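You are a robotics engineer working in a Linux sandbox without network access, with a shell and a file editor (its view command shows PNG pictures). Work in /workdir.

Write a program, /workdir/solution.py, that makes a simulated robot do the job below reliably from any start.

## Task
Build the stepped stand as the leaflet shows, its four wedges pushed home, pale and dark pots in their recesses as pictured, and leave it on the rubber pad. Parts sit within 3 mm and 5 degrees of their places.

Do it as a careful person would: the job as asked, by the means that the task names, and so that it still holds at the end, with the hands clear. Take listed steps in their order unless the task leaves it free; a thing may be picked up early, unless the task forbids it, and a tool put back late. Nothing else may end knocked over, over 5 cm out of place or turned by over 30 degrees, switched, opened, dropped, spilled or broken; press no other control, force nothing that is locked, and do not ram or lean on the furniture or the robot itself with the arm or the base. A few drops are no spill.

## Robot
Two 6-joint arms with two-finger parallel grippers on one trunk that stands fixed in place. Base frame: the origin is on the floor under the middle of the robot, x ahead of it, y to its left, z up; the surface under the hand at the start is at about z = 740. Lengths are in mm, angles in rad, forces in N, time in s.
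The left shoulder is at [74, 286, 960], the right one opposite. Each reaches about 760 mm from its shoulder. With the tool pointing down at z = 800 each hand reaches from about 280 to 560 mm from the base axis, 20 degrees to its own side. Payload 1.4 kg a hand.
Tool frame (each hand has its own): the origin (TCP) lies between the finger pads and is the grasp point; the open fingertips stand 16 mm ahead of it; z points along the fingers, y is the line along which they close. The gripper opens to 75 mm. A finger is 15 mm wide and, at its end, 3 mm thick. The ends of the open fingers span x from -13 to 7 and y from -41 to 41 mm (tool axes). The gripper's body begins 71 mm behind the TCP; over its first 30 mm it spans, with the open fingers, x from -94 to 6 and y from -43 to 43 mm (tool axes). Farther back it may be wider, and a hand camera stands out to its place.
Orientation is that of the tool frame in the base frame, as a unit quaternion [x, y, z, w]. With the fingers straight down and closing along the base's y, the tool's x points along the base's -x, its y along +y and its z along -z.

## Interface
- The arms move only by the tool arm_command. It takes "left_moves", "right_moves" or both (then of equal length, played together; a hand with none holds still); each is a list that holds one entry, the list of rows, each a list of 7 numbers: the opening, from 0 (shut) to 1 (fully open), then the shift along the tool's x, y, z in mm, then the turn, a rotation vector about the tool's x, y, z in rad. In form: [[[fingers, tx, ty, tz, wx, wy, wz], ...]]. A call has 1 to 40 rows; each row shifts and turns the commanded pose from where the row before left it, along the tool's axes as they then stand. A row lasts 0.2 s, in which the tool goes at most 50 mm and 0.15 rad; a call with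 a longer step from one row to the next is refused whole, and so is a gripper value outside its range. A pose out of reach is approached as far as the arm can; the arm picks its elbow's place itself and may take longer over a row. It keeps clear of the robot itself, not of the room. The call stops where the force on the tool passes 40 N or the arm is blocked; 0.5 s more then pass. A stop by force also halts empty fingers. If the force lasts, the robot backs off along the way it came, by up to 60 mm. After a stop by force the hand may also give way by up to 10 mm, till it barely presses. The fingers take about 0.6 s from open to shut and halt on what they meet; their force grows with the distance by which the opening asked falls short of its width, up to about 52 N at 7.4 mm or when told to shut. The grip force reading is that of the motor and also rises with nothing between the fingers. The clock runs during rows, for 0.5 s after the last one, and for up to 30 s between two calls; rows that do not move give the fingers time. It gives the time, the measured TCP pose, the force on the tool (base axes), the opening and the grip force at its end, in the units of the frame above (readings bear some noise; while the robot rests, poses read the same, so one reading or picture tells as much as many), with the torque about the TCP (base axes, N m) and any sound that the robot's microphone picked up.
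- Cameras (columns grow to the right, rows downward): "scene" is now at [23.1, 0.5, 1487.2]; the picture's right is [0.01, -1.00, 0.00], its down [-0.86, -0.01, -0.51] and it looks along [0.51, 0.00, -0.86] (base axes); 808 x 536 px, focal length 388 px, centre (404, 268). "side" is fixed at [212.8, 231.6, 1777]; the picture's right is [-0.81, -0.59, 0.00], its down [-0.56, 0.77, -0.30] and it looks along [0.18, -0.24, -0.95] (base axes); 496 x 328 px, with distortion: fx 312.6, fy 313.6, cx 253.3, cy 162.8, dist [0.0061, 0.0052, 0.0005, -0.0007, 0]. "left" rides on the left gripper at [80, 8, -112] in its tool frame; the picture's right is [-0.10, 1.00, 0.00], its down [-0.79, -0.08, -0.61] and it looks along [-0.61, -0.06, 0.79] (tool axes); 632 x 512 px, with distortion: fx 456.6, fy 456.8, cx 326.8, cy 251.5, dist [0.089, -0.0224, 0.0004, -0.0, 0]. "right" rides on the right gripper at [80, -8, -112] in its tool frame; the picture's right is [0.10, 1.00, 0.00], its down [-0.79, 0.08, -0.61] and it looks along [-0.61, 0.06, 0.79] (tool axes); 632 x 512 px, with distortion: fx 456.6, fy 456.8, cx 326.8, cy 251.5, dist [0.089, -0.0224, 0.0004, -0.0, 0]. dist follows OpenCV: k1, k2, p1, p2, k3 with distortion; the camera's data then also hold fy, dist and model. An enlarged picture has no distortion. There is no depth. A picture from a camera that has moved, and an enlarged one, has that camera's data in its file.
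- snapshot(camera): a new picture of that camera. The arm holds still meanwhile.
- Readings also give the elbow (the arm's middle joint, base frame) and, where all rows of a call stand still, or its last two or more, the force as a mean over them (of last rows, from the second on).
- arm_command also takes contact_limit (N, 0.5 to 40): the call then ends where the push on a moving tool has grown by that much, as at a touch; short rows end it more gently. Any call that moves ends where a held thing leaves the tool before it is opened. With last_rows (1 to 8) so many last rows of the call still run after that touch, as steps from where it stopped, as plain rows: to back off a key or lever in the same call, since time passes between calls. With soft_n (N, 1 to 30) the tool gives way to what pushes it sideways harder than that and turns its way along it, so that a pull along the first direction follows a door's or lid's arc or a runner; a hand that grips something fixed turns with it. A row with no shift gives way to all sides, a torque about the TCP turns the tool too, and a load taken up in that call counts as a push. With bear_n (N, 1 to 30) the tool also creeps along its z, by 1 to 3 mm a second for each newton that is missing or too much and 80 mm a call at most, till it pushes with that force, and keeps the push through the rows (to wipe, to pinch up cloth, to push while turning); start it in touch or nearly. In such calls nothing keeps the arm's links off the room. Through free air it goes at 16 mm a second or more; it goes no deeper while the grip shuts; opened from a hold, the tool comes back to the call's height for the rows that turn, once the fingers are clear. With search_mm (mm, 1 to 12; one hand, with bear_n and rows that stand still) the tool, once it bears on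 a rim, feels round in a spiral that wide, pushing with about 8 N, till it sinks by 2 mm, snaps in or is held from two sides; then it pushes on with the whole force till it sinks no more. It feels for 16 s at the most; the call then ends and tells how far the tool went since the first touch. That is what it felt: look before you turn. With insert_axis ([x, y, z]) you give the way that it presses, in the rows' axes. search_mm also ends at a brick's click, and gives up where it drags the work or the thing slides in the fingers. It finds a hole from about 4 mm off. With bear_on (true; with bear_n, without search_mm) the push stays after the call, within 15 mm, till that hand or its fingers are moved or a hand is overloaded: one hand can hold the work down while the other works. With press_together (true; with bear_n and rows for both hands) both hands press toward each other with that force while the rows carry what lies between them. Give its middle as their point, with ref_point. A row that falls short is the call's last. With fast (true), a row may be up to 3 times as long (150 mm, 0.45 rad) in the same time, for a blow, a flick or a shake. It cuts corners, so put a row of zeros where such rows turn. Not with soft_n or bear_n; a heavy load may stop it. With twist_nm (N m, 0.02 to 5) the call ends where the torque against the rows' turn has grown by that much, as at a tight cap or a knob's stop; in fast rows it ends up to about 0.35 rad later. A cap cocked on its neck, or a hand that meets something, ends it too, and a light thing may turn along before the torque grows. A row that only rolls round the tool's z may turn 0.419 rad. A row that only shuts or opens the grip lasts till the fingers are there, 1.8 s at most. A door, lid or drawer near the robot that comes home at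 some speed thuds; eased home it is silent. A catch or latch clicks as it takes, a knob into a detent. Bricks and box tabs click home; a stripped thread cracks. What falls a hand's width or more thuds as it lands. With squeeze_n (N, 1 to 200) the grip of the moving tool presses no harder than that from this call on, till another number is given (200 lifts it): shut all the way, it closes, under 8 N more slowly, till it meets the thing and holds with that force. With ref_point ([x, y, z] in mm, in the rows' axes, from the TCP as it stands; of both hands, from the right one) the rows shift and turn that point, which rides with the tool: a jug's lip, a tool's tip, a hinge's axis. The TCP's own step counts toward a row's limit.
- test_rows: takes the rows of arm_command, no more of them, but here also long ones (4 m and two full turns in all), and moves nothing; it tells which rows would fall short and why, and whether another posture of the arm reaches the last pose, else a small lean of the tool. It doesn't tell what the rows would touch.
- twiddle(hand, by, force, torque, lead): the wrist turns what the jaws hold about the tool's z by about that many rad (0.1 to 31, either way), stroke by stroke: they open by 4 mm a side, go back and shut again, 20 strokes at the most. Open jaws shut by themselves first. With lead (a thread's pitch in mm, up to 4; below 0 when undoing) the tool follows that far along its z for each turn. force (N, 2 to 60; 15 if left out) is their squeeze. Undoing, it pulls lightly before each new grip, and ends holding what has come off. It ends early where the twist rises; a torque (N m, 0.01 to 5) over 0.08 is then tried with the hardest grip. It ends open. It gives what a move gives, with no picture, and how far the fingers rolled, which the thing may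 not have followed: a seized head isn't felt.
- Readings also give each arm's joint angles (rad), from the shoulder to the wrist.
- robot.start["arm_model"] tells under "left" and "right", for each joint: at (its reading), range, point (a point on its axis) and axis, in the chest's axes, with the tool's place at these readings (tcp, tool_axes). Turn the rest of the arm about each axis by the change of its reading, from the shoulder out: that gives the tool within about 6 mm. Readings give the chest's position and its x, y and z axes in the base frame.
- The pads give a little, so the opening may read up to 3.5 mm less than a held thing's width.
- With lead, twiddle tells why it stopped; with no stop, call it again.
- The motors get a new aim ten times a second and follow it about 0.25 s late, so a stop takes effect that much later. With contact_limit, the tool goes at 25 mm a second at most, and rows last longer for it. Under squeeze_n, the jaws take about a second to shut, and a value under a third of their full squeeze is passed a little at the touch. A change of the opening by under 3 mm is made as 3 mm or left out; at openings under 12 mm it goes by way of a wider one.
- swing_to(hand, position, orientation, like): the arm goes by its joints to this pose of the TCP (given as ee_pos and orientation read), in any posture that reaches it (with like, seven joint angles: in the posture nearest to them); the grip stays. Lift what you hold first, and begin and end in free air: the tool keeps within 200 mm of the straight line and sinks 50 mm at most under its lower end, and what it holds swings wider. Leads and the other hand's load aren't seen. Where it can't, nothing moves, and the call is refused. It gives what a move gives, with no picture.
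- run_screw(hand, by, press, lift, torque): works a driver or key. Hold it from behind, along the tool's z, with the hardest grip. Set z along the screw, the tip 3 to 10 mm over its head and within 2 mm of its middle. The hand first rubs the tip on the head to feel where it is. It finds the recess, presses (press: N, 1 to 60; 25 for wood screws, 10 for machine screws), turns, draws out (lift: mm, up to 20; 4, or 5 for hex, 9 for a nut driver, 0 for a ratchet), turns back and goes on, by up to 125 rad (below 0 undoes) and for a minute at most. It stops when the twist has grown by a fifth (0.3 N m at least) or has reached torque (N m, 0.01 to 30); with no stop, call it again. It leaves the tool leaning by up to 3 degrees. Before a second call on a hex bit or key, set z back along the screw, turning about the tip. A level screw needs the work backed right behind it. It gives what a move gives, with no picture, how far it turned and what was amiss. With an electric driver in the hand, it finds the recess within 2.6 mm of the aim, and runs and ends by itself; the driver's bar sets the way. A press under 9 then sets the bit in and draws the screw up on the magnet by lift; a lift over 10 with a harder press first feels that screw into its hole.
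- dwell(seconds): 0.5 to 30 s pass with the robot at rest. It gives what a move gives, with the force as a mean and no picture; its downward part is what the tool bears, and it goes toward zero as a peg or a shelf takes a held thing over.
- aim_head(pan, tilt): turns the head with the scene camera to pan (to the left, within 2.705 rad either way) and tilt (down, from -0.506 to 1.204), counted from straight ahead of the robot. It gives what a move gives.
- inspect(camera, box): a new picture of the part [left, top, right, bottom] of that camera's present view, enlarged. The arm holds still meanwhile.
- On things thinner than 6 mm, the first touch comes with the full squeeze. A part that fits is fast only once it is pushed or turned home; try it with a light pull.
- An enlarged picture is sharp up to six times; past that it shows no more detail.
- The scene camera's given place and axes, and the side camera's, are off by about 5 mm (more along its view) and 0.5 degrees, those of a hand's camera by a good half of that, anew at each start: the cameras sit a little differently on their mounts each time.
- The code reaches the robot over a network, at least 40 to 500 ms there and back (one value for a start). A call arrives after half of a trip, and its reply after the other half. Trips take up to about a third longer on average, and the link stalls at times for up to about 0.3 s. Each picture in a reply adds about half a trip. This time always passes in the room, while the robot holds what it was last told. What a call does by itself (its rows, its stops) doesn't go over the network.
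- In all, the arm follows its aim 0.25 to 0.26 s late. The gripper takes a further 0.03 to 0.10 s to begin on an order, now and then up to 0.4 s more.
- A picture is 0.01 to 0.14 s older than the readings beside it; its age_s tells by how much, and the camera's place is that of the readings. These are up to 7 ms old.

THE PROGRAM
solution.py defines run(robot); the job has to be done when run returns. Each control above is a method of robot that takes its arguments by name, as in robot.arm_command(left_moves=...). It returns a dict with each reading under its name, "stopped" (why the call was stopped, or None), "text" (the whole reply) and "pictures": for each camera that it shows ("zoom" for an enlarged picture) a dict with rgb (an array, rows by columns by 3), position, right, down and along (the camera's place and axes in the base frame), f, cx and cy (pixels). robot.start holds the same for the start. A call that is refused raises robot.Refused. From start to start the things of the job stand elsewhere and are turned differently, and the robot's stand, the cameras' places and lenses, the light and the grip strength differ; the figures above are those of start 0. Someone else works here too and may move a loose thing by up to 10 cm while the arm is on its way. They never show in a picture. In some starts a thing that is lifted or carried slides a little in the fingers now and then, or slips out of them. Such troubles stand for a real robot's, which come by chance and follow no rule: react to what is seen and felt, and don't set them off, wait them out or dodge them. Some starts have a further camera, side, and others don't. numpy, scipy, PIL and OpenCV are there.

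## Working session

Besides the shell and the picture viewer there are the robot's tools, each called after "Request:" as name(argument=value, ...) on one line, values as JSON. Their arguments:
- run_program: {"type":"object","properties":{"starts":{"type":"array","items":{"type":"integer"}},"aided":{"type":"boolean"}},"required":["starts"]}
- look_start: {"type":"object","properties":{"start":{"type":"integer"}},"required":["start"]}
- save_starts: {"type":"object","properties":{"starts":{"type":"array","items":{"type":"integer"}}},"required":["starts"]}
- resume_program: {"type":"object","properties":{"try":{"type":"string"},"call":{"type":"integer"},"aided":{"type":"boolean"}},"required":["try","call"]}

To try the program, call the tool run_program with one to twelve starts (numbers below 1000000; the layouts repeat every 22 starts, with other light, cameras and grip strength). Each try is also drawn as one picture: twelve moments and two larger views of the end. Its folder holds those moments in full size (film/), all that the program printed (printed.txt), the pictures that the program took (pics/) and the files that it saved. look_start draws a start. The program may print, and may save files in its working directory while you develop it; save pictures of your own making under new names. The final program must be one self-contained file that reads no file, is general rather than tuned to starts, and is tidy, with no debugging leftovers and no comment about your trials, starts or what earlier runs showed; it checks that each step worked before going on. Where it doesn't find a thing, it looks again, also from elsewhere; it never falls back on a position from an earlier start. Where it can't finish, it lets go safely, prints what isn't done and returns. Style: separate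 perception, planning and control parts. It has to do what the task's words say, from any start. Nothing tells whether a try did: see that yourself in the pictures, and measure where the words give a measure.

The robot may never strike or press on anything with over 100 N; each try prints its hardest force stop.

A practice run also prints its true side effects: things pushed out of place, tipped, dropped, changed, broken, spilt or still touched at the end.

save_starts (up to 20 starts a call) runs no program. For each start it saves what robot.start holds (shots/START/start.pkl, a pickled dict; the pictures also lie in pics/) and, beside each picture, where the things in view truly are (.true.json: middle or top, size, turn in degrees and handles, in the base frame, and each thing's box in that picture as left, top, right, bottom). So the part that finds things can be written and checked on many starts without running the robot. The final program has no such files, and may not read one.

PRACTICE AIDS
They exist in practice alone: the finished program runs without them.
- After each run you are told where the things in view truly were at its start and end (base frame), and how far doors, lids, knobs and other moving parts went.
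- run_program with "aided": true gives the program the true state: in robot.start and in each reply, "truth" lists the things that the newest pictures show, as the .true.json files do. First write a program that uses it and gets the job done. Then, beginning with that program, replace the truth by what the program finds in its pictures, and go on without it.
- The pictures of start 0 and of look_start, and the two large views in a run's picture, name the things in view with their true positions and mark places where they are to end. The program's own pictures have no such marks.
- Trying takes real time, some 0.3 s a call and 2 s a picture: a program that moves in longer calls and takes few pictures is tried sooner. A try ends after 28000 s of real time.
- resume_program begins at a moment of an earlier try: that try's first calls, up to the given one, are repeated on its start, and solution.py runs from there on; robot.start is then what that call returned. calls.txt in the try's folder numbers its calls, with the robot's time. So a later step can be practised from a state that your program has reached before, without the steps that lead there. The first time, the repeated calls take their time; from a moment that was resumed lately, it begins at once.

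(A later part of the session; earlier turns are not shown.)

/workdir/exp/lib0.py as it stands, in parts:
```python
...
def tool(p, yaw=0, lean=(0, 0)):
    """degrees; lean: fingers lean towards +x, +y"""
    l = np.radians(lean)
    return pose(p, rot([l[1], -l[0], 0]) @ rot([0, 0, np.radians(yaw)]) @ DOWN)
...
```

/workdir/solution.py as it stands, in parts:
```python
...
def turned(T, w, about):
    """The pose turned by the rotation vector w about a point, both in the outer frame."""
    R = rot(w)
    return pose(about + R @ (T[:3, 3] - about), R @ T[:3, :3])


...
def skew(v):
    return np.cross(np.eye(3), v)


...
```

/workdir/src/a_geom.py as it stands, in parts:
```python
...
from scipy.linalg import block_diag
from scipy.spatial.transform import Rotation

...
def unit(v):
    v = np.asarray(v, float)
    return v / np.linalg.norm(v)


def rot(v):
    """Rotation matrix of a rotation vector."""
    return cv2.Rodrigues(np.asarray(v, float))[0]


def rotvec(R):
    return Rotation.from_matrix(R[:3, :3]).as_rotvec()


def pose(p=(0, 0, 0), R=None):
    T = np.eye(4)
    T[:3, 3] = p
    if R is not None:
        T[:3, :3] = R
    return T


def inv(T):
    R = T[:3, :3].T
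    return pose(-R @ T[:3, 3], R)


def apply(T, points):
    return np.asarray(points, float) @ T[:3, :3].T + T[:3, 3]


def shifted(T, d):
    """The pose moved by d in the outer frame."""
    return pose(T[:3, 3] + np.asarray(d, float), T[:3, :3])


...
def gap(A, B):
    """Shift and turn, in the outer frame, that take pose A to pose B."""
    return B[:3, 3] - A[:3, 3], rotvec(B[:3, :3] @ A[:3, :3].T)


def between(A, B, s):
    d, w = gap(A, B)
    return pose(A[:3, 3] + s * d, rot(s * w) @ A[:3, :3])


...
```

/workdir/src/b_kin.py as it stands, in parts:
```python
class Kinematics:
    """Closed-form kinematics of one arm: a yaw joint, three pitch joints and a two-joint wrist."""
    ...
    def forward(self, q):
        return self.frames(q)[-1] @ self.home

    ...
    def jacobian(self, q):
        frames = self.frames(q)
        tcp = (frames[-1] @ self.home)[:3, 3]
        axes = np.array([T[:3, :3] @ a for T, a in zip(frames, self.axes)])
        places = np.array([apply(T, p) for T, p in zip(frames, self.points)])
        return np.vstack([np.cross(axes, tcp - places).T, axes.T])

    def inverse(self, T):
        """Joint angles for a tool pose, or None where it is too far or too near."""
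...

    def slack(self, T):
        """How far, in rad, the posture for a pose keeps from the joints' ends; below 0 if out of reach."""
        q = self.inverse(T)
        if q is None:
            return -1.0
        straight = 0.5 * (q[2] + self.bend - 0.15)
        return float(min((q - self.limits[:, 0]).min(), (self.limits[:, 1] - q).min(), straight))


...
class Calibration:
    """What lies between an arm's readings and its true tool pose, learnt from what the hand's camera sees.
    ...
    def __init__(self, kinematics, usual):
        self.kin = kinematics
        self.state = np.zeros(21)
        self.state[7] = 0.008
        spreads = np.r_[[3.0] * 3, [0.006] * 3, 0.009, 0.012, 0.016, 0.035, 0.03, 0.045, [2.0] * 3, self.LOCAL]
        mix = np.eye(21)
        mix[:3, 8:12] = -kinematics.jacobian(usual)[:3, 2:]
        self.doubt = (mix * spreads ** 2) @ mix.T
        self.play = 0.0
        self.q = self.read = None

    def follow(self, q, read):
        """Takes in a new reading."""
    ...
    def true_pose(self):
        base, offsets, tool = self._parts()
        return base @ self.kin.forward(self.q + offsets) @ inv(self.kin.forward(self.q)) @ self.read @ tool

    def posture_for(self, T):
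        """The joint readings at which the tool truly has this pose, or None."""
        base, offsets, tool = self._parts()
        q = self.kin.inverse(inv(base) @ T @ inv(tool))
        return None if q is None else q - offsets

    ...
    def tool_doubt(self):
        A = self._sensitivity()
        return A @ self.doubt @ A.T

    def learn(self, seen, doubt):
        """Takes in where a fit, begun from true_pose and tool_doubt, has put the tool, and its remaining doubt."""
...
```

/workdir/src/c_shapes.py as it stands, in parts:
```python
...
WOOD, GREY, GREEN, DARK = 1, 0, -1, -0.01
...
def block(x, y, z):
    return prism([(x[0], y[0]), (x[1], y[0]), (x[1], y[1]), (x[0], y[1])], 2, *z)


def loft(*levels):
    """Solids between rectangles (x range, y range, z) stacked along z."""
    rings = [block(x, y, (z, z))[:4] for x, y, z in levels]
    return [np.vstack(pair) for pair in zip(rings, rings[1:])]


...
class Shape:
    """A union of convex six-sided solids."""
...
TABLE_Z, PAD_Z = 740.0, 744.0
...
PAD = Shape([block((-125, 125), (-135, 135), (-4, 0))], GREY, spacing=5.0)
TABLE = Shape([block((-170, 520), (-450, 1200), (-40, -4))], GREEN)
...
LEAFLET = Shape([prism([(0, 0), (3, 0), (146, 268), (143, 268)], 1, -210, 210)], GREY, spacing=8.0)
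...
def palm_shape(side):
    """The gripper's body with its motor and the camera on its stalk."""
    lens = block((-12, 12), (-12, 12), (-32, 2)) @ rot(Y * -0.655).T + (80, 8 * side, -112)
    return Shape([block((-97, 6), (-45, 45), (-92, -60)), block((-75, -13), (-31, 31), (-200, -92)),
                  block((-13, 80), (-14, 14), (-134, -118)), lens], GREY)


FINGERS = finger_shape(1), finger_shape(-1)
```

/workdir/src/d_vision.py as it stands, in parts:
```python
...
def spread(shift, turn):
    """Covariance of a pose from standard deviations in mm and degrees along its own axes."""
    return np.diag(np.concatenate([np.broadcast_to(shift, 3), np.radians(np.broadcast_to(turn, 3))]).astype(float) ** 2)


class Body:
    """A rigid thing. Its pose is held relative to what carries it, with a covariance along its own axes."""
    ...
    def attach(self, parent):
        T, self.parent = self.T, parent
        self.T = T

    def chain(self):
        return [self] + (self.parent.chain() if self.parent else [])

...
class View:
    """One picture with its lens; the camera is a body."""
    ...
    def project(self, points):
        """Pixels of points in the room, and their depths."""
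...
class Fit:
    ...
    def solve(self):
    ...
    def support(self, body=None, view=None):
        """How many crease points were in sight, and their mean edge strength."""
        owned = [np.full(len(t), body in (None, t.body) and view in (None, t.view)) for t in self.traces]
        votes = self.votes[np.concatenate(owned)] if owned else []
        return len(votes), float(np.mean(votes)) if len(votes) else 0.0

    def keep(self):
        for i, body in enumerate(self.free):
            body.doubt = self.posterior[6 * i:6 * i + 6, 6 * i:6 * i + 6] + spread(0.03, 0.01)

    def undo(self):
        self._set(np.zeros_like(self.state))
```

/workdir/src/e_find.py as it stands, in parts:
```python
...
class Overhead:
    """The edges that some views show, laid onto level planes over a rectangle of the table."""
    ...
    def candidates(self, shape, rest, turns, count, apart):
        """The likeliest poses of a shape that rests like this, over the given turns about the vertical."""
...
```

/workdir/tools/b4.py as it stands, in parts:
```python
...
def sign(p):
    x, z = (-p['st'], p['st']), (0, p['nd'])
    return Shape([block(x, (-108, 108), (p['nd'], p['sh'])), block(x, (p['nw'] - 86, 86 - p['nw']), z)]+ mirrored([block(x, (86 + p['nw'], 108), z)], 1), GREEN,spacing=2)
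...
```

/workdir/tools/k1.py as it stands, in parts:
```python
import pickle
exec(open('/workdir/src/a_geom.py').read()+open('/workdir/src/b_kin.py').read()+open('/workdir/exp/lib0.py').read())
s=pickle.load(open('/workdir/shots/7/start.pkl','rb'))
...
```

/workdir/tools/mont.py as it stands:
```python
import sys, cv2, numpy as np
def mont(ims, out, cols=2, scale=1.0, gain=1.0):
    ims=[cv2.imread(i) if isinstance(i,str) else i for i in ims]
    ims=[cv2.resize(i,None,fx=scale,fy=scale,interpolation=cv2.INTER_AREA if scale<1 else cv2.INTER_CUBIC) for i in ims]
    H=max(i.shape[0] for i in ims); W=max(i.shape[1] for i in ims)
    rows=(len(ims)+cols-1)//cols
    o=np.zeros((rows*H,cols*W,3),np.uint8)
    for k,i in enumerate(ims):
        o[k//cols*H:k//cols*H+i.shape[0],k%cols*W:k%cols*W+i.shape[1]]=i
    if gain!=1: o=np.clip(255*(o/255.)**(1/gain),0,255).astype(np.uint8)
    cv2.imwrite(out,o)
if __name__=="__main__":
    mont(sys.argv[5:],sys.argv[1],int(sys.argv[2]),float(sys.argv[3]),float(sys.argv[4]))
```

```bash
cd /workdir && python3 - <<'EOF'
p='/workdir/src/b_kin.py'; s=open(p).read()
s=s.replace("np.r_[[3.0] * 3, [0.006] * 3,","np.r_[5.0, 5.0, 3.0, 0.006, 0.006, 0.01,")
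open(p,'w').write(s)
EOF
cat > src/f_eyes.py <<'EOF'


# ---------------------------------------------------------------- perception: the room as the cameras show it

class Trouble(Exception):
    """A step did not work out."""


ON_TABLE = spread((2.5, 2.5, 0.02), (0.02, 0.02, 2.0))
FIXED = spread(0.05, 0.01)


def camera_pose(picture):
    u, _, vt = np.linalg.svd(np.array([picture["right"], picture["down"], picture["along"]], float).T)
    return pose(picture["position"], u @ vt)


def corners_of(bodies):
    return np.vstack([b.at(b.shape.corners) for b in bodies])


class World:
    """The bodies that have been seen, and the fences round what is only to be kept clear of."""

    def __init__(self):
        self.fixtures, self.parts, self.fences = [], [], []
        self.pad = None

    def things(self):
        return self.fixtures + self.parts

    def of(self, shape):
        return [b for b in self.things() if b.shape is shape]

    def set_pad(self, T):
        self.pad = Body("pad", PAD, T, doubt=FIXED)
        self.fixtures = [self.pad, Body("table", TABLE, np.eye(4), self.pad)]
        self.fences = [Body("fence", Shape([solid]), np.eye(4), self.pad) for solid in (
            block((-400, 520), (-480, -443), (-40, 700)), block((510, 550), (-450, 700), (-40, 700)),
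            block((-170, 520), (395, 560), (-40, 40)), block((-170, 520), (550, 700), (-40, 220)))]
        self.fences.append(Body("trunk", Shape([block((-80, 150), (-405, 405), (600, 893))]), np.eye(4)))


class Eyes:
    """Takes pictures, finds the parts in them and keeps their poses up to date."""

    def __init__(self, rig, world):
        self.rig, self.world = rig, world
        self.head = self.wide = None

    def face(self, point):
        """Turns the head to a place on the table."""
        self.rig.call("aim_head", pan=math.atan2(point[1], point[0]), tilt=1.04)
        picture = self.rig.picture("scene")
        self.head = Body("head", None, camera_pose(picture), doubt=spread((5, 5, 8), 0.5))
        self.wide = View(picture, self.head)

    def scene_view(self, points):
        """The scene camera's picture, enlarged round some points."""
        pixels = self.wide.project(points)[0]
        low, high = pixels.min(0) - 4, pixels.max(0) + 4
        half = max(((high - low) / self.wide.size).max(), 1 / 6) * self.wide.size / 2
        half = np.minimum(half, self.wide.size / 2)
        middle = np.clip((low + high) / 2, half, self.wide.size - half)
        return View(self.rig.picture("scene", [int(v) for v in (*(middle - half), *(middle + half))]), self.head)

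    def hand_view(self, arm):
        return View(self.rig.picture(arm.side), arm.camera)

    def tiles(self, low, high):
        """Enlarged views that cover a rectangle of the table."""
        xs, ys = (np.linspace(a, b, 1 + math.ceil((b - a) / size)) for a, b, size in zip(low, high, (280, 400)))
        return [self.scene_view(block(x, y, (TABLE_Z, TABLE_Z + 60))) for x in zip(xs, xs[1:]) for y in zip(ys, ys[1:])]

    def fit(self, views, seen, free):
        room = self.world.things() + [b for b in seen if b not in self.world.things() and b.shape.tint != DARK]
        fingers = [f for arm in self.rig.arms for f in arm.fingers]
        screens = [b for arm in self.rig.arms for b in arm.links + [arm.tool]]
        return Fit(views, seen, free, room + fingers, screens).solve()

    @staticmethod
    def confirms(fit, body, least=0.55):
        count, strength = fit.support(body)
        return count >= 25 and strength >= least

    def search(self, views, low, high, name, shape, rest, turns, count=1, doubt=ON_TABLE, least=0.55):
        """Up to so many new bodies of one shape in a rectangle of the table."""
        found = []
        apart = 0.5 * np.sort(shape.high - shape.low)[1]
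        for score, T in Overhead(views, low, high).candidates(shape, rest, np.radians(turns), count + 4, apart):
            body = Body(name, shape, T, doubt=doubt)
            if len(found) == count or score < 0.25:
                break
            if any(overlap(body, other) > 5 for other in self.world.parts + found):
                continue
            fit = self.fit(views, [body], [body])
            if self.confirms(fit, body, least):
                fit.keep()
                found.append(body)
        return found

    def calibrate_head(self, views):
        """Sets the scene camera's pose by the pad and the parts that lie or stand about it."""
        parts = self.world.parts
        for _ in range(2):
            self.head.doubt = spread((5, 5, 8), 0.5)
            for part in parts:
                part.doubt = ON_TABLE
            self.fit(views, [self.world.pad] + parts, [self.head] + parts).keep()

    def calibrate_hand(self, arm, pictures):
        """Sets a hand camera's pose by its own fingers, seen at several openings."""
        camera = Body("camera", None, arm.camera.local, doubt=arm.camera.doubt)
        for picture, opening in pictures:
            fingers = [Body("finger", shape, T) for shape, T in finger_poses(opening)]
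            fit = Fit([View(picture, camera)], fingers, [camera], fingers).solve()
            if fit.support()[1] < 0.5:
                fit.undo()
            else:
                fit.keep()
                camera.doubt = 2 * camera.doubt
        arm.camera.local = camera.local

    def look(self, arm, free=(), need=None, scene=None):
        """Measures the hand and some bodies against all that the hand's camera sees, and the scene camera round the
        given points. Tells whether the bodies needed were there; if not, nothing is changed."""
        views = [self.hand_view(arm)] + ([] if scene is None else [self.scene_view(scene)])
        near = [b for b in self.world.things() if b.shape is not TABLE and b.shape is not LEAFLET
                and np.linalg.norm(b.at(b.shape.middle) - arm.tool.T[:3, 3]) < 330]
        arm.tool.doubt = arm.calibration.tool_doubt()
        fit = self.fit(views, near, [arm.tool, *free])
        count, strength = fit.support(view=views[0])
        good = count >= 60 and strength >= 0.5 and all(self.confirms(fit, b) for b in (free if need is None else need))
        if good:
            fit.keep()
            seen = arm.tool.T
            arm.calibration.learn(seen, arm.tool.doubt)
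        else:
            fit.undo()
        arm.refresh()
        return good

    def check(self, bodies, need=None):
        """Measures some bodies with the scene camera alone; tells whether they were there."""
        fit = self.fit([self.scene_view(corners_of(bodies))], bodies, bodies)
        good = all(self.confirms(fit, b) for b in (bodies if need is None else need))
        if good:
            fit.keep()
        else:
            fit.undo()
        return good
EOF
cat > src/g_plan.py <<'EOF'


# ---------------------------------------------------------------- planning: clearance, grasps and routes

def hand_pose(point, front, lean=0.0, tip=0.0):
    """The tool at a point, its camera behind it as seen along the level direction front. Its fingers lean to the
    front by lean and, across that, to the left by tip (degrees)."""
    front = unit(front)
    level = np.array([-front, np.cross(Z, front), -Z]).T
    return pose(point, rot(front * math.radians(tip)) @ level @ rot(Y * -math.radians(lean)))


def finger_poses(opening):
    return [(shape, pose(Y * side * opening / 2)) for shape, side in zip(FINGERS, (1, -1))]


def separation(a, b, b_in_a, enough):
    """The distance between two shapes, or enough if it is more."""
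    for solid, points in ((a, apply(b_in_a, b.outline)), (b, apply(inv(b_in_a), a.outline))):
        points = points[((points > solid.low - enough) & (points < solid.high + enough)).all(1)]
        if len(points):
            enough = min(enough, solid.distance(points).min())
    return enough


def overlap(a, b):
    return -separation(a.shape.hull, b.shape.hull, inv(a.T) @ b.T, 0.0)


class Obstacles:
    """Some bodies, as they stand now, to keep clear of."""

    def __init__(self, bodies):
        self.solids = [(b.shape.hull, inv(b.T)) for b in bodies]
        corners = np.array([b.at(b.shape.corners) for b in bodies]).reshape(-1, 8, 3)
        self.low, self.high = corners.min(1), corners.max(1)

    def clearance(self, solids, enough):
        for shape, T in solids:
            corners = apply(T, shape.corners)
            near = ((self.low < corners.max(0) + enough) & (self.high > corners.min(0) - enough)).all(1)
            for i in np.flatnonzero(near):
                other, back = self.solids[i]
                enough = separation(other, shape.hull, back @ T, enough)
                if enough <= 0:
                    return enough
        return enough


class Planner:
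    """Judges poses of one arm, with what it holds, against all else in the room."""

    SLACK = 0.04

    def __init__(self, arm, world, others, ignore=(), opening=None):
        self.arm = arm
        self.opening = max(arm.opening, arm.order) if opening is None else opening
        self.load = [(b.shape, inv(arm.tool.T) @ b.T) for b in world.parts if arm.tool in b.chain() and b not in ignore]
        bodies = world.things() + world.fences + [b for other in others for b in other.bodies()]
        self.obstacles = Obstacles([b for b in bodies if b not in ignore and arm.tool not in b.chain()])

    def clearance(self, T, enough):
        """How far the arm keeps from everything with the tool at this pose; below 0 if it can't be there."""
        if self.arm.slack(T) < self.SLACK:
            return -99.0
        solids = self.arm.solids(T, self.opening) + [(shape, T @ local) for shape, local in self.load]
        return self.obstacles.clearance(solids, enough)

    def _passable(self, A, B, margin):
        d, w = gap(A, B)
        n = 2 + int(np.linalg.norm(d) / 12 + np.linalg.norm(w) / 0.07)
        for s in sorted(np.arange(1, n) / n, key=lambda s: abs(s - 0.5)):
            T = between(A, B, s)
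            if self.clearance(T, margin(T)) < margin(T):
                return False
        return True

    def _waypoints(self, A, B, count):
        rng = np.random.default_rng(count)
        points = [shifted(T, Z * up) for T in (A, B) for up in (25, 50, 90, 140, 200)]
        qa, qb = self.arm.posture(A), self.arm.posture(B)
        for _ in range(count):
            s = np.clip(rng.uniform(-0.25, 1.25), 0, 1)
            R = rot(Y * -rng.uniform(0, 0.5) * (rng.random() < 0.3)) @ self.arm.kin.forward(qa + s * (qb - qa))[:3, :3]
            p = between(A, B, s)[:3, 3] + rng.normal(0, 0.3 * count ** 0.5 * 15, 3) * (1, 1, 0) + Z * rng.uniform(0, 240)
            points.append(pose(p, R))
        return points

    def route(self, B, room=12.0):
        """Waypoints of a short free way from where the tool is to a pose."""
        A = self.arm.tool.T
        if self.arm.slack(B) < 0:
            raise Trouble("a place is out of reach")
        ends = [(T[:3, 3], min(room, self.clearance(T, room)) - 1.5) for T in (A, B)]

        def margin(T):
            return min(room, *(have + 0.12 * np.linalg.norm(T[:3, 3] - p) for p, have in ends))

        if self._passable(A, B, margin):
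            return [B]
        for count in (60, 250):
            nodes = [A, B] + [T for T in self._waypoints(A, B, count) if self.clearance(T, margin(T)) >= margin(T)]
            places, turns = np.array([T[:3, 3] for T in nodes]), np.array([T[:3, :3].ravel() for T in nodes])
            cost = 25 + cdist(places, places) + 50 * cdist(turns, turns)
            free = set()
            for _ in range(6 * count):
                distance, before = dijkstra(cost, indices=1, return_predecessors=True)
                if not np.isfinite(distance[0]):
                    break
                path = [0]
                while path[-1] != 1:
                    path.append(before[path[-1]])
                for i, j in zip(path, path[1:]):
                    if (i, j) not in free and not self._passable(nodes[i], nodes[j], margin):
                        cost[i, j] = cost[j, i] = np.inf
                        break
                    free.add((i, j))
                else:
                    return [nodes[i] for i in path[1:]]
        if room > 6:
            return self.route(B, room / 2)
        raise Trouble("no free way for the %s arm" % self.arm.side)
EOF
cat > src/h_arm.py <<'EOF'


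# ---------------------------------------------------------------- control

class Slipped(Trouble):
    """What a hand held has left it."""


class Rig:
    """The link to the robot; every reply brings both arms up to date."""

    def __init__(self, robot):
        self.robot = robot
        self.arms = self.left, self.right = Arm(self, "left"), Arm(self, "right")

    def call(self, name, **arguments):
        reply = getattr(self.robot, name)(**arguments)
        for arm in self.arms:
            arm.take_in(reply)
        return reply

    def picture(self, camera, box=None):
        reply = self.robot.snapshot(camera=camera) if box is None else self.robot.inspect(camera=camera, box=box)
        return next(iter(reply["pictures"].values()))


class Arm:
    """One arm. Poses given to it and told by it are true poses in the room, not readings."""

    STROKE = 75.0

    def __init__(self, rig, side):
        start = rig.robot.start
        self.rig, self.side, self.sign = rig, side, 1 if side == "left" else -1
        self.kin = Kinematics(start["arm_model"][side], np.array(start["chest position"]))
        self.calibration = Calibration(self.kin, self.kin.inverse(hand_pose((400, 150 * self.sign, 820), X)))
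        self.tool = Body("hand", palm_shape(self.sign), np.eye(4))
        self.fingers = [Body("finger", shape, np.eye(4), self.tool) for shape in FINGERS]
        self.link_solids = link_solids(self.kin)
        self.links = [Body("link", shape, T) for shape, T in self.link_solids]
        self.held = None
        self.take_in(start)
        self.camera = Body("camera", None, inv(self.read) @ camera_pose(start["pictures"][side]), self.tool,
                           spread((2.5, 2.5, 3), 0.35))
        self.aim, self.lead, self.order = self.read, np.zeros(6), min(self.opening, self.STROKE)

    def take_in(self, reply):
        self.q = np.array(reply[self.side + "_joint angles"])[[0, 1, 3, 4, 5, 6]]
        told = pose(reply[self.side + "_ee_pos"], Rotation.from_quat(reply[self.side + "_orientation"]).as_matrix())
        self.read = between(told, self.kin.forward(self.q), 0.5)
        self.opening = reply[self.side + "_opening"]
        self.force = np.array(reply[self.side + "_ft_force"])
        self.calibration.follow(self.q, self.read)
        self.refresh()

    def refresh(self):
        self.tool.T = self.calibration.true_pose()
        for finger, (_, T) in zip(self.fingers, finger_poses(self.opening)):
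            finger.local = T
        for link, frame, (_, T) in zip(self.links, self.kin.frames(self.q)[1:], self.link_solids):
            link.T = frame @ T

    def bodies(self):
        return [self.tool] + self.fingers + self.links

    def posture(self, T):
        return self.calibration.posture_for(T)

    def slack(self, T):
        return self.kin.slack(self.posture(T))

    def solids(self, T, opening):
        """The shapes of the hand and the links, with their poses, if the tool were at this pose."""
        frames = self.kin.frames(self.posture(T))[1:]
        return [(shape, T @ local) for shape, local in finger_poses(opening)] + [(self.tool.shape, T)] \
            + [(shape, frame @ local) for frame, (shape, local) in zip(frames, self.link_solids)]

    def _send(self, aims, **options):
        """Plays rows through the given aims."""
        rows = []
        for aim in aims:
            d, w = gap(self.aim, aim)
            start, n = self.aim, 1 + int(max(np.linalg.norm(d) / 48, np.linalg.norm(w) / 0.145))
            for i in range(1, n + 1):
                step = inv(self.aim) @ between(start, aim, i / n)
                self.aim = self.aim @ step
                rows.append([self.order / self.STROKE, *map(float, step[:3, 3]), *map(float, rotvec(step))])
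        for i in range(0, len(rows), 40):
            reply = self.rig.call("arm_command", **{self.side + "_moves": [rows[i:i + 40]]}, **options)
            if reply["stopped"]:
                self.aim, self.lead = self.read, np.zeros(6)
                break
        if self.held and self.opening < self.grip_width - 3:
            raise Slipped("the %s slipped" % self.held.name)
        return reply["stopped"]

    def play(self, poses, **options):
        """Sends the tool through poses, one to a row; tells why it was stopped, if it was."""
        postures = [self.posture(T) for T in poses]
        if any(q is None for q in postures):
            raise Trouble("a place is out of reach")
        return self._send([self.kin.forward(q + self.lead) for q in postures], **options)

    def glide(self, waypoints, pace=1.0):
        """Goes along straight lines through the waypoints, gently at their ends."""
        poses, A = [], self.tool.T
        for B in waypoints:
            d, w = gap(A, B)
            n = math.ceil(max(np.linalg.norm(d) / 26, np.linalg.norm(w) / 0.085) / pace + 0.6)
            poses += [between(A, B, 0.5 - 0.5 * math.cos(math.pi * i / n)) for i in range(1, n + 1)]
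            A = B
        stopped = self.play(poses)
        if stopped:
            raise Trouble("the %s arm was stopped: %s" % (self.side, stopped))

    def settle(self, T, within=0.8, point=(0, 0, 0), tries=4):
        """Works off what friction and load leave between the tool, at a point of it, and a pose."""
        for _ in range(tries):
            if np.linalg.norm(apply(T, point) - self.tool.at(point)) < within \
                    and np.linalg.norm(gap(self.tool.T, T)[1]) < 0.012 * within:
                return
            miss = np.linalg.lstsq(self.kin.jacobian(self.q) * [[1], [1], [1], [120], [120], [120]],
                                   np.concatenate(gap(self.tool.T, T)) * [1, 1, 1, 120, 120, 120], rcond=0.02)[0]
            self.lead = np.clip(self.lead + 0.85 * miss, -0.05, 0.05)
            self.play([T])

    def move(self, T, within=0.8, point=(0, 0, 0), pace=0.5):
        self.glide([T], pace)
        self.settle(T, within, point)

    def set_fingers(self, width):
        self.order = float(np.clip(width, 0, self.STROKE))
        self._send([self.aim])

    def relax(self):
        """Lets the tool stop pressing on anything."""
        self.play([self.tool.T])
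EOF
python3 - <<'EOF'
p='/workdir/src/b_kin.py'; s=open(p).read()
s=s.replace('''    def slack(self, T):
        """How far, in rad, the posture for a pose keeps from the joints' ends; below 0 if out of reach."""
        q = self.inverse(T)
''','''    def slack(self, q):
        """How far, in rad, a posture keeps from the joints' ends; below 0 if there is none."""
''')
open(p,'w').write(s)
p='/workdir/src/a_geom.py'; s=open(p).read()
s=s.replace("from scipy.spatial.transform","from scipy.sparse.csgraph import dijkstra\nfrom scipy.spatial.distance import cdist\nfrom scipy.spatial.transform")
open(p,'w').write(s)
p='/workdir/src/c_shapes.py'; s=open(p).read()
s=s.replace('''FINGERS = finger''','''def link_solids(kinematics):
    """The upper arm, the forearm and the wrist link, each with its pose in the model's posture."""
    joints = [*kinematics.points[1:4], apply(kinematics.home, kinematics.wrist_in_tool)]
    widths = (((-36, 36), (-36, 36)), ((-95, 36), (-40, 36)), ((-72, 36), (-72, 32)))
    solids = []
    for a, b, (near, far) in zip(joints, joints[1:], widths):
        side, along = kinematics.axes[1], unit(b - a)
        shape = Shape(loft((near, (-42, 42), -36), (far, (-40, 40), np.linalg.norm(b - a) + 33)), GREY)
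        solids.append((shape, pose(a, np.array([np.cross(side, along), side, along]).T)))
    return solids


FINGERS = finger''')
open(p,'w').write(s)
EOF
cd tools && python3 -c "
from dev import *
print(hand_pose((0,0,0),X,30)); print(hand_pose((0,0,0),X,0,10)); print(hand_pose((0,0,0),-Y,30))"
```

```text
[[-0.87  0.    0.5   0.  ]
 [ 0.    1.    0.    0.  ]
 [-0.5   0.   -0.87  0.  ]
 [ 0.    0.    0.    1.  ]]
[[-1.    0.    0.    0.  ]
 [ 0.    0.98  0.17  0.  ]
 [ 0.    0.17 -0.98  0.  ]
 [ 0.    0.    0.    1.  ]]
[[ 0.    1.    0.    0.  ]
 [ 0.87  0.   -0.5   0.  ]
 [-0.5   0.   -0.87  0.  ]
 [ 0.    0.    0.    1.  ]]
```

```bash
cd /workdir && cat > src/i_hands.py <<'EOF'


# ---------------------------------------------------------------- control: taking, carrying and letting go

PINCH = np.array([-1.0, 0.0, 11.0])
HOVER = 45.0


class Grasp:
    """A pose of the tool in a part's frame: the fingertips pinch over a point and reach down to its level."""

    def __init__(self, point, front, width, lean, tip=0.0, merit=0.0, spare=14.0):
        T = hand_pose((0, 0, 0), front, lean, tip)
        self.width, self.opening, self.merit = width, min(width + spare, Arm.STROKE), merit
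        self.axis, self.point = np.cross(Z, unit(front)), np.asarray(point, float)
        lowest = min(apply(T @ local, shape.solids[0])[:, 2].min() for shape, local in finger_poses(self.opening))
        self.T = shifted(T, self.point - (*apply(T, PINCH)[:2], lowest))


class Hands:
    """Moves of the arms that are planned round the room and checked by the cameras."""

    def __init__(self, rig, world, eyes):
        self.rig, self.world, self.eyes = rig, world, eyes

    def planner(self, arm, ignore=(), opening=None):
        return Planner(arm, self.world, [a for a in self.rig.arms if a is not arm], ignore, opening)

    def travel(self, arm, T, ignore=()):
        route = self.planner(arm, ignore).route(T)
        arm.lead = 0.5 * arm.lead
        arm.glide(route, 0.8 if arm.held else 1.0)

    def rest_pose(self, arm):
        if arm.sign > 0:
            return hand_pose((300, 400, 1000), X, 15)
        return hand_pose((290, self.world.pad.T[1, 3] - 350, 1015), X, 15)

    def park(self, arm):
        if np.linalg.norm(gap(arm.tool.T, self.rest_pose(arm))[0]) > 30:
            self.travel(arm, self.rest_pose(arm))

    def choose(self, arm, part, grasps, later=(), ignore=()):
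        """The best grasp that can be taken where the part is and kept at its later poses, or None."""
        now, then = self.planner(arm, ignore), self.planner(arm, [part, *ignore])
        best, top = None, -np.inf
        for grasp in sorted(grasps, key=lambda g: -g.merit):
            now.opening = then.opening = grasp.opening
            tests = [(now, shifted(part.T @ grasp.T, Z * up)) for up in (4, HOVER)] + [(then, T @ grasp.T) for T in later]
            slack = min(arm.slack(T) for _, T in tests)
            score = grasp.merit + 60 * min(slack, 0.25)
            if slack < 0.06 or score + 15 <= top:
                continue
            room = 5.0
            for planner, T in tests:
                room = planner.clearance(T, room) if room > 0.5 else room
            if room > 0.5 and score + 3 * room > top:
                best, top = grasp, score + 3 * room
        return best

    def take(self, arm, part, grasp, doubt=ON_TABLE):
        """Closes the fingers on a part, after finding it again from close by."""
        arm.order = grasp.opening
        self.travel(arm, shifted(part.T @ grasp.T, Z * HOVER))
        part.doubt = doubt
        if not self.eyes.look(arm, [part]):
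            raise Missing(part)
        arm.move(shifted(part.T @ grasp.T, Z * 16), 1.5)
        part.doubt = part.doubt + 0.1 * doubt
        if not self.eyes.look(arm, [part]):
            raise Missing(part)
        arm.move(shifted(part.T @ grasp.T, Z * 2.5), 1.5)
        arm.settle(part.T @ grasp.T, 0.9, PINCH)
        arm.set_fingers(0)
        if not grasp.width - 4.5 < arm.opening < grasp.width + 3:
            arm.set_fingers(grasp.opening)
            arm.glide([shifted(arm.tool.T, Z * HOVER)], 0.5)
            raise Missing(part)
        arm.held, arm.grip_width, arm.grasp = part, arm.opening, grasp
        part.attach(arm.tool)
        across = part.local[:3, :3] @ grasp.axis
        part.local = turned(part.local, np.cross(across, Y * np.sign(across[1])), PINCH)
        part.local = shifted(part.local, -Y * apply(part.local, grasp.point)[1])
        part.doubt = spread(0.4, 0.6)

    def loosen(self, arm, amount=1.0):
        """Allows for the held part having slid or turned between the fingers."""
        part = arm.held
        lever = np.block([[np.eye(3), skew(apply(inv(part.local), PINCH))], [np.zeros((3, 3)), np.eye(3)]])
        lever = lever @ block_diag(*[part.local[:3, :3].T] * 2)
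        part.doubt = part.doubt + amount ** 2 * lever @ spread((2, 0.3, 2), (0.7, 2.5, 0.7)) @ lever.T

    def measure(self, arm, others=(), scene=None, amount=1.0):
        """Finds the held part in the hand, and other bodies with it."""
        for wider in (amount, 3.0):
            self.loosen(arm, wider)
            if self.eyes.look(arm, [arm.held, *others], scene=scene):
                return
        raise Trouble("the %s can't be made out in the hand" % arm.held.name)

    def tool_for(self, arm, T):
        """The pose of the tool that gives the held part this pose."""
        return T @ inv(arm.held.local)

    def bring(self, arm, T, point=(0, 0, 0), within=0.8):
        """Takes the held part straight to a pose, most exactly at a point of it."""
        arm.move(self.tool_for(arm, T), within, apply(arm.held.local, point))

    def let_go(self, arm, parent=None, way=Z * HOVER):
        part = arm.held
        arm.relax()
        part.attach(parent)
        arm.held = None
        arm.set_fingers(arm.grasp.opening)
        arm.glide([shifted(arm.tool.T, way)], 0.5)


class Missing(Trouble):
    """A part is not where it was last seen."""

    def __init__(self, part):
        super().__init__("the %s is not where it was" % part.name)
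        self.part = part
EOF
cat > src/j_job.py <<'EOF'


# ---------------------------------------------------------------- the job

def board_grasps():
    return [Grasp((x, 0, 88), X, 12, lean, merit=-0.15 * abs(lean - 30) - 0.2 * abs(x - 28), spare=18)
            for x in (18, 28, 38) for lean in range(15, 60, 5)]


def stretcher_grasps():
    return [Grasp((0, y, -4.5), -Y, 32, lean, tip, merit=-0.15 * abs(lean - 30) - 0.1 * abs(y) - 1.5 * abs(tip))
            for y in (0, 15, 30) for lean in range(15, 50, 5) for tip in (0, 3, 6, 9)]


class Job:
    def __init__(self, robot):
        self.rig, self.world = Rig(robot), World()
        self.eyes = Eyes(self.rig, self.world)
        self.hands = Hands(self.rig, self.world, self.eyes)
        self.left, self.right = self.rig.arms

    def survey(self):
        eyes, world = self.eyes, self.world
        for arm, y in ((self.left, 400), (self.right, -360)):
            arm.glide([hand_pose((*arm.tool.T[:2, 3], 1025), X, 10), hand_pose((300, y, 1015), X, 15)])
        eyes.face((380, -50))
        pads = eyes.search([eyes.wide], (150, -350), (650, 250), "pad", PAD, pose(Z * PAD_Z), range(-20, 21), least=0.4)
        if not pads:
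            raise Trouble("the pad is not to be seen")
        world.set_pad(pads[0].T)
        for arm in self.rig.arms:
            pictures = []
            arm.glide([hand_pose((400, 330 if arm.sign > 0 else world.pad.T[1, 3] - 300, 1050), X, 62)])
            for opening in (75, 41, 14):
                arm.set_fingers(opening)
                pictures.append((self.rig.picture(arm.side), arm.opening))
            eyes.calibrate_hand(arm, pictures)
            arm.glide([self.hands.rest_pose(arm)])
        centre = world.pad.T[:2, 3]
        eyes.face(centre)
        low, high = centre + (-170, -450), centre + (340, 450)
        views = [eyes.wide] + eyes.tiles(low, high)
        eyes.calibrate_head(views)
        near, half = range(-12, 13, 2), range(-90, 90, 2)
        for name, shape, z, turns, count in (("board", BOARD, 745, near, 2), ("shelf", SHELF, TABLE_Z, half, 3),
                                             ("stretcher", STRETCHER, TABLE_Z + 6, half, 2), ("sign", SIGN, 745, near, 1),
                                             ("pot", POT, TABLE_Z, range(-45, 45, 5), 6)):
            world.parts += eyes.search(views, low, high, name, shape, pose(Z * z), turns, count)
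        eyes.calibrate_head(views)
        world.fixtures += eyes.search(views, centre + (150, -300), centre + (400, 300), "leaflet", LEAFLET,
                                      pose(Z * TABLE_Z), range(-20, 21), least=0.3)
        first, second = sorted(world.of(BOARD), key=lambda b: -b.T[1, 3])
        self.boards = first, second
        rack = Body("rack", RACK, shifted(between(first.T, second.T, 0.5), -5 * Z), doubt=ON_TABLE)
        holder = Body("sign holder", SIGN_HOLDER, shifted(world.of(SIGN)[0].T, -5 * Z), doubt=ON_TABLE)
        world.fixtures += [rack, holder]
        eyes.fit(views, [rack, holder], [rack, holder]).keep()
        self.stand = Body("stand", None, world.pad.T @ pose((-10, -18, 0)))

    def warm_up(self):
        """Lets each hand see the table from a few sides, which tells its arm's errors."""
        pad = self.world.pad
        for arm, looks in ((self.left, (((-20, 220, 130), X, 10), ((20, 200, 110), -Y, 25))),
                           (self.right, (((0, -130, 250), X, 15), ((0, -80, 200), X, 30)))):
            for point, front, lean in looks:
                self.hands.travel(arm, hand_pose(pad.at(point), front, lean))
                self.eyes.look(arm)
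            if arm is self.left:
                self.hands.park(arm)

    def stand_board(self, arm, board, T):
        hands = self.hands
        hands.take(arm, board, hands.choose(arm, board, board_grasps(), [T]), spread((2, 1, 0.1), (2, 0.1, 0.5)))
        arm.glide([shifted(arm.tool.T, Z * 30)], 0.4)
        hands.measure(arm)
        hands.travel(arm, hands.tool_for(arm, shifted(T, Z * 14)))
        hands.measure(arm, scene=board.at(BOARD.corners))
        hands.bring(arm, shifted(T, Z * 3))
        arm.glide([hands.tool_for(arm, shifted(T, -Z * 3))], 0.1)

    def first_board(self):
        self.stand_board(self.right, self.boards[0], self.stand.T @ pose(-Y * BOARD_Y))

    def stretcher(self, part, x):
        hands, arm, board = self.hands, self.left, self.boards[0]
        tip = -Y * TENON_END

        def place(depth, up=0.0, tilt=3.0):
            """The stretcher with its end so deep in the mortise, its far end drooping."""
            floor = np.array([x, 6, MORTISE_Z - 7])
            return board.T @ pose(floor + Z * up, rot(X * -math.radians(tilt))) @ pose((0, TENON_END - depth, 6))

        grasp = hands.choose(arm, part, stretcher_grasps(), [place(-20), place(44)])
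        hands.take(arm, part, grasp)
        arm.glide([shifted(arm.tool.T, Z * 25)], 0.4)
        hands.measure(arm)
        hands.travel(arm, hands.tool_for(arm, place(-20, 4)))
        for depth, amount in ((-4, 1.0), (-3, 0.2)):
            board.doubt = board.doubt + spread(0.7, 0.3)
            hands.measure(arm, [board], np.vstack([board.at(BOARD.corners), part.at(STRETCHER.corners)]), amount)
            hands.bring(arm, place(depth, 3), tip)
        arm.play([hands.tool_for(arm, place(d, up)) for d, up in
                  ((-1, 3), (1, 3), (3, 3), (4, 2), (5, 1), (6, 0), (7, -1), (8, -2), (9, -1), (11, 0), (13, 0.5), (15, 0.5))])
        self.note("entered", apply(inv(board.T), part.at(tip)), arm.force)
        arm.glide([hands.tool_for(arm, place(47, 0.3))], 0.15)
        self.note("home", apply(inv(board.T), part.at(tip)), arm.force)
        arm.glide([hands.tool_for(arm, place(47, 0, 5.8))], 0.15)
        board.doubt = board.doubt + spread(0.7, 0.3)
        hands.measure(arm, [board], np.vstack([board.at(BOARD.corners), part.at(STRETCHER.corners)]))
        self.note("lowered", apply(inv(board.T), part.at(tip)), arm.force)
        hands.let_go(arm)

    def stretchers(self):
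        for part, x in zip(sorted(self.world.of(STRETCHER), key=lambda b: b.T[0, 3]), MORTISE_X[::-1]):
            self.stretcher(part, x)

    def note(self, *values):
        pass

    def run(self):
        self.survey()
        self.warm_up()
        self.first_board()
        self.stretchers()


def run(robot):
    Job(robot).run()
EOF
cat > exp/debug.py <<'EOF'


# ======== development harness ========
import time, traceback, pickle
np.set_printoptions(precision=1, suppress=True, linewidth=200)
_log = open("log.txt", "w"); _n = dict(call=0, fit=0, t=0.0)
def LOG(*a):
    _log.write("[%d %.0fs] " % (_n["call"], _n["t"]) + " ".join(("%.2f" % v if isinstance(v, float) else str(v)) for v in a) + "\n"); _log.flush()
def P6(T): return "%s %s" % (T[:3, 3], np.degrees(rotvec(T)))
Job.note = lambda self, *a: LOG("NOTE", *a)
_call = Rig.call
def call(self, name, **kw):
    r = _call(self, name, **kw); _n["call"] += 1; _n["t"] = r["t"]
    extra = [l for l in r["text"].split("\n") if l and not l.startswith(("t:", "left_", "right_", "chest", "head", "left joints", "right joints"))]
    if name == "arm_command":
        for a in self.arms:
            if a.side + "_moves" in kw:
                LOG(" ", a.side[0], len(kw[a.side + "_moves"][0]), "at", a.tool.T[:3, 3], "lag", gap(a.read, a.aim)[0], "F", a.force, "o", a.opening, *extra)
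    else: LOG(name, *extra)
    return r
Rig.call = call
_pic = Rig.picture
def picture(self, *a, **k):
    _n["call"] += 1
    return _pic(self, *a, **k)
Rig.picture = picture
def _draw(fit, view):
    im = np.clip(255 * (view.rgb[..., ::-1] / 255.) ** (1 / 1.3), 0, 255).astype(np.uint8).copy(); k = 0
    for t in fit.traces:
        v = fit.votes[k:k + len(t)]; k += len(t)
        if t.view is not view: continue
        for p, s in zip(view.project(t.body.at(t.local))[0], v):
            c = (0, 255, 0) if s > 0.5 else (0, 255, 255) if s > 0.2 else (0, 0, 255)
            cv2.circle(im, tuple(int(x) for x in np.rint(p * 16)), 14, c, -1, cv2.LINE_AA, 4)
    return im
_solve = Fit.solve
def solve(self):
    t0 = time.process_time(); _solve(self); _n["fit"] += 1
    LOG("  fit %d %.1fs" % (_n["fit"], time.process_time() - t0), " ".join("%d/%.2f" % self.support(view=v) for v in self.views[:3]), "|",
        "; ".join("%s %d/%.2f d%s %s" % (b.name, *self.support(b), d[:3], np.degrees(d[3:])) for b, d in list(zip(self.free, self.state.reshape(-1, 6)))[:4]))
    if len(self.views) <= 3 and self.traces:
        for i, v in enumerate(self.views): cv2.imwrite("f%03d_%d.jpg" % (_n["fit"], i), _draw(self, v), [cv2.IMWRITE_JPEG_QUALITY, 88])
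    return self
Fit.solve = solve
def _trace(cls, name):
    f = getattr(cls, name)
    def g(self, *a, **k):
        t0 = time.process_time()
        LOG(">", name, *[getattr(v, "name", getattr(v, "side", "")) for v in a])
        r = f(self, *a, **k)
        if name == "choose": LOG("  chose", r and (r.point, "lean %.0f" % np.degrees(np.arccos(-r.T[2, 2])), "merit %.1f" % r.merit), "%.1fs" % (time.process_time() - t0))
        if name == "route": LOG("  route", [np.round(T[:3, 3]).tolist() for T in r], "%.1fs" % (time.process_time() - t0))
        return r
    setattr(cls, name, g)
for _c, _names in ((Job, [n for n, f in vars(Job).items() if callable(f) and not isinstance(f, staticmethod) and n not in ("note", "__init__")]), (Hands, ("choose", "take", "let_go")), (Planner, ("route",))):
    for _m in _names: _trace(_c, _m)
_Job_init = Job.__init__
def _init(self, robot):
    _Job_init(self, robot); _n["job"] = self
Job.__init__ = _init
_run = run
def run(robot):
    try: _run(robot)
    except BaseException:
        LOG(traceback.format_exc()); print(traceback.format_exc()[-400:])
    for b in _n["job"].world.things(): LOG("END", b.name, P6(b.T))
    LOG("cpu %.0f" % time.process_time())
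EOF
cat > tools/build.sh <<'EOF'
#!/bin/sh
# build.sh [dev [extra files]] : solution.py from src (with the development harness if "dev")
cd /workdir
if [ "$1" = dev ]; then shift; cat src/*.py exp/debug.py "$@" > solution.py; else cat src/*.py > solution.py; fi
python3 -m py_compile solution.py && rm -rf __pycache__
EOF
chmod +x tools/build.sh && python3 - <<'EOF'
p='/workdir/src/g_plan.py'; s=open(p).read()
s=s.replace('''    def clearance(self, solids, enough):
        for shape, T in solids:
            corners = apply(T, shape.corners)
            near = ((self.low < corners.max(0) + enough) & (self.high > corners.min(0) - enough)).all(1)
            for i in np.flatnonzero(near):
                other, back = self.solids[i]
                enough = separation(other, shape.hull, back @ T, enough)
''','''    def clearance(self, solids, enough):
        """The least distance from some solids (shape, pose, extra berth), or enough if it is more."""
        for shape, T, berth in solids:
            corners, reach = apply(T, shape.corners), enough + berth
            near = ((self.low < corners.max(0) + reach) & (self.high > corners.min(0) - reach)).all(1)
            for i in np.flatnonzero(near):
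                other, back = self.solids[i]
                enough = separation(other, shape.hull, back @ T, enough + berth) - berth
''').replace("[(shape, T @ local) for shape, local in self.load]","[(shape, T @ local, 0) for shape, local in self.load]")
s=s.replace('''if self.clearance(T, margin(T)) < margin(T):''','''if self.clearance(T, margin(T)) < margin(T) - 0.01:''').replace(">= margin(T)]",">= margin(T) - 0.01]")
open(p,'w').write(s)
p='/workdir/src/h_arm.py'; s=open(p).read()
s=s.replace('''"""The shapes of the hand and the links, with their poses, if the tool were at this pose."""''','''"""The shapes of the hand and the links, their poses and their berths, if the tool were at this pose."""''')
s=s.replace("[(shape, T @ local) for shape, local in finger_poses(opening)] + [(self.tool.shape, T)]","[(shape, T @ local, 0) for shape, local in finger_poses(opening)] + [(self.tool.shape, T, 4)]").replace("[(shape, frame @ local) for frame","[(shape, frame @ local, 8) for frame")
open(p,'w').write(s)
EOF
tools/build.sh dev
```

```text
(no output)
```

Request:
run_program(starts=[6])

```text
start 6: the program ran to its end; ended at 15 s after 11 calls; force stops 0; side effects: none; picture: runs/013_start6/film.png
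truly, at the start (base frame, mm): rubber pad top [365.0, 0.0, 744.0], turned -90.0 degrees; stepped side board middle [349.0, -179.0, 847.0], turned 0.0 degrees; stepped side board middle [349.0, -231.0, 847.0], turned 0.0 degrees; tenoned stretcher middle [522.0, 248.0, 746.0], turned -87.0 degrees; tenoned stretcher middle [577.0, 299.0, 746.0], turned -91.0 degrees; wedge middle [520.0, -259.0, 765.0], turned 0.0 degrees; wedge middle [520.0, -293.0, 765.0], turned 0.0 degrees; wedge middle [520.0, -327.0, 765.0], turned 0.0 degrees; wedge middle [520.0, -361.0, 765.0], turned 0.0 degrees; step shelf middle [246.0, 261.0, 745.0], turned -91.0 degrees; pale little pot middle [549.0, -188.0, 768.0], turned -72.0 degrees; dark little pot middle [262.0, -300.0, 768.0], turned 67.0 degrees; step shelf middle [353.0, 260.0, 745.0], turned -91.0 degrees; dark little pot middle [613.0, -289.0, 768.0], turned 17.0 degrees; pale little pot middle [358.0, -325.0, 768.0], turned -67.0 degrees; step shelf middle [442.0, 291.0, 745.0], turned -96.0 degrees
truly, at the end (base frame, mm): rubber pad top [365.0, 0.0, 744.0], turned -90.0 degrees; stepped side board middle [349.0, -179.0, 847.0], turned 0.0 degrees; stepped side board middle [349.0, -231.0, 847.0], turned 0.0 degrees; tenoned stretcher middle [522.0, 248.0, 746.0], turned -87.0 degrees; tenoned stretcher middle [577.0, 299.0, 746.0], turned -91.0 degrees; wedge middle [520.0, -259.0, 765.0], turned 0.0 degrees; wedge middle [520.0, -293.0, 765.0], turned 0.0 degrees; wedge middle [520.0, -327.0, 765.0], turned 0.0 degrees; wedge middle [520.0, -361.0, 765.0], turned 0.0 degrees; step shelf middle [246.0, 261.0, 745.0], turned -91.0 degrees; pale little pot middle [549.0, -188.0, 768.0], turned -72.0 degrees; dark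 little pot middle [262.0, -300.0, 768.0], turned 67.0 degrees; step shelf middle [353.0, 260.0, 745.0], turned -91.0 degrees; dark little pot middle [613.0, -289.0, 768.0], turned 17.0 degrees; pale little pot middle [358.0, -325.0, 768.0], turned -67.0 degrees; step shelf middle [442.0, 291.0, 745.0], turned -96.0 degrees
  r = _umath_linalg.det(a, signature=signature)
solution.py:1098: RuntimeWarning: overflow encountered in matmul
  self.aim = self.aim @ step
ation.from_matrix(R[:3, :3]).as_rotvec()
           ~~~~~~~~~~~~~~~~~~~~^^^^^^^^^^^
  File "scipy/spatial/transform/_rotation.pyx", line 1143, in scipy.spatial.transform._rotation.Rotation.from_matrix
ValueError: Non-positive determinant (left-handed or null coordinate frame) in rotation matrix 0: [[ 5.4e+271 -4.1e+269  6.4e+271]
 [-4.1e+269  3.1e+267 -4.9e+269]
 [ 6.4e+271 -4.9e+269  7.7e+271]].
```

```bash
cd /workdir && python3 - <<'EOF'
p='/workdir/src/h_arm.py'; s=open(p).read()
s=s.replace('''            start, n = self.aim, 1 + int(max(np.linalg.norm(d) / 48, np.linalg.norm(w) / 0.145))
            for i in range(1, n + 1):
                step = inv(self.aim) @ between(start, aim, i / n)
                self.aim = self.aim @ step
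                rows.append([self.order / self.STROKE, *map(float, step[:3, 3]), *map(float, rotvec(step))])
''','''            n = 1 + int(max(np.linalg.norm(d) / 48, np.linalg.norm(w) / 0.145))
            for i in range(n):
                step = inv(between(self.aim, aim, i / n)) @ between(self.aim, aim, (i + 1) / n)
                rows.append([self.order / self.STROKE, *map(float, step[:3, 3]), *map(float, rotvec(step))])
            self.aim = aim
''')
open(p,'w').write(s)
EOF
tools/build.sh dev; wc -l solution.py
```

```text
1467 solution.py
```

Request:
run_program(starts=[6])

```text
start 6: the program ran to its end; ended at 31 s after 28 calls; force stops 0; side effects: none; picture: runs/014_start6/film.png
truly, at the start (base frame, mm): rubber pad top [365.0, 0.0, 744.0], turned -90.0 degrees; stepped side board middle [349.0, -179.0, 847.0], turned 0.0 degrees; stepped side board middle [349.0, -231.0, 847.0], turned 0.0 degrees; tenoned stretcher middle [522.0, 248.0, 746.0], turned -87.0 degrees; tenoned stretcher middle [577.0, 299.0, 746.0], turned -91.0 degrees; wedge middle [520.0, -259.0, 765.0], turned 0.0 degrees; wedge middle [520.0, -293.0, 765.0], turned 0.0 degrees; wedge middle [520.0, -327.0, 765.0], turned 0.0 degrees; wedge middle [520.0, -361.0, 765.0], turned 0.0 degrees; step shelf middle [246.0, 261.0, 745.0], turned -91.0 degrees; pale little pot middle [549.0, -188.0, 768.0], turned -72.0 degrees; dark little pot middle [262.0, -300.0, 768.0], turned 67.0 degrees; step shelf middle [353.0, 260.0, 745.0], turned -91.0 degrees; dark little pot middle [613.0, -289.0, 768.0], turned 17.0 degrees; pale little pot middle [358.0, -325.0, 768.0], turned -67.0 degrees; step shelf middle [442.0, 291.0, 745.0], turned -96.0 degrees
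truly, at the end (base frame, mm): rubber pad top [365.0, 0.0, 744.0], turned -90.0 degrees; stepped side board middle [349.0, -179.0, 847.0], turned 0.0 degrees; stepped side board middle [349.0, -231.0, 847.0], turned 0.0 degrees; tenoned stretcher middle [522.0, 248.0, 746.0], turned -87.0 degrees; tenoned stretcher middle [577.0, 299.0, 746.0], turned -91.0 degrees; wedge middle [520.0, -259.0, 765.0], turned 0.0 degrees; wedge middle [520.0, -293.0, 765.0], turned 0.0 degrees; wedge middle [520.0, -327.0, 765.0], turned 0.0 degrees; wedge middle [520.0, -361.0, 765.0], turned 0.0 degrees; step shelf middle [246.0, 261.0, 745.0], turned -91.0 degrees; pale little pot middle [549.0, -188.0, 768.0], turned -72.0 degrees; dark little pot middle [262.0, -300.0, 768.0], turned 67.0 degrees; step shelf middle [353.0, 260.0, 745.0], turned -91.0 degrees; dark little pot middle [613.0, -289.0, 768.0], turned 17.0 degrees; pale little pot middle [358.0, -325.0, 768.0], turned -67.0 degrees; step shelf middle [442.0, 291.0, 745.0], turned -96.0 degrees
~~~~^^
  File "solution.py", line 1450, in g
    r = f(self, *a, **k)
  File "solution.py", line 1393, in run
    self.survey()
    ~~~~~~~~~~~^^
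  File "solution.py", line 1450, in g
    r = f(self, *a, **k)
  File "solution.py", line 1324, in survey
    first, second = sorted(world.of(BOARD), key=lambda b: -b.T[1, 3])
    ^^^^^^^^^^^^^
ValueError: not enough values to unpack (expected 2, got 1)
```

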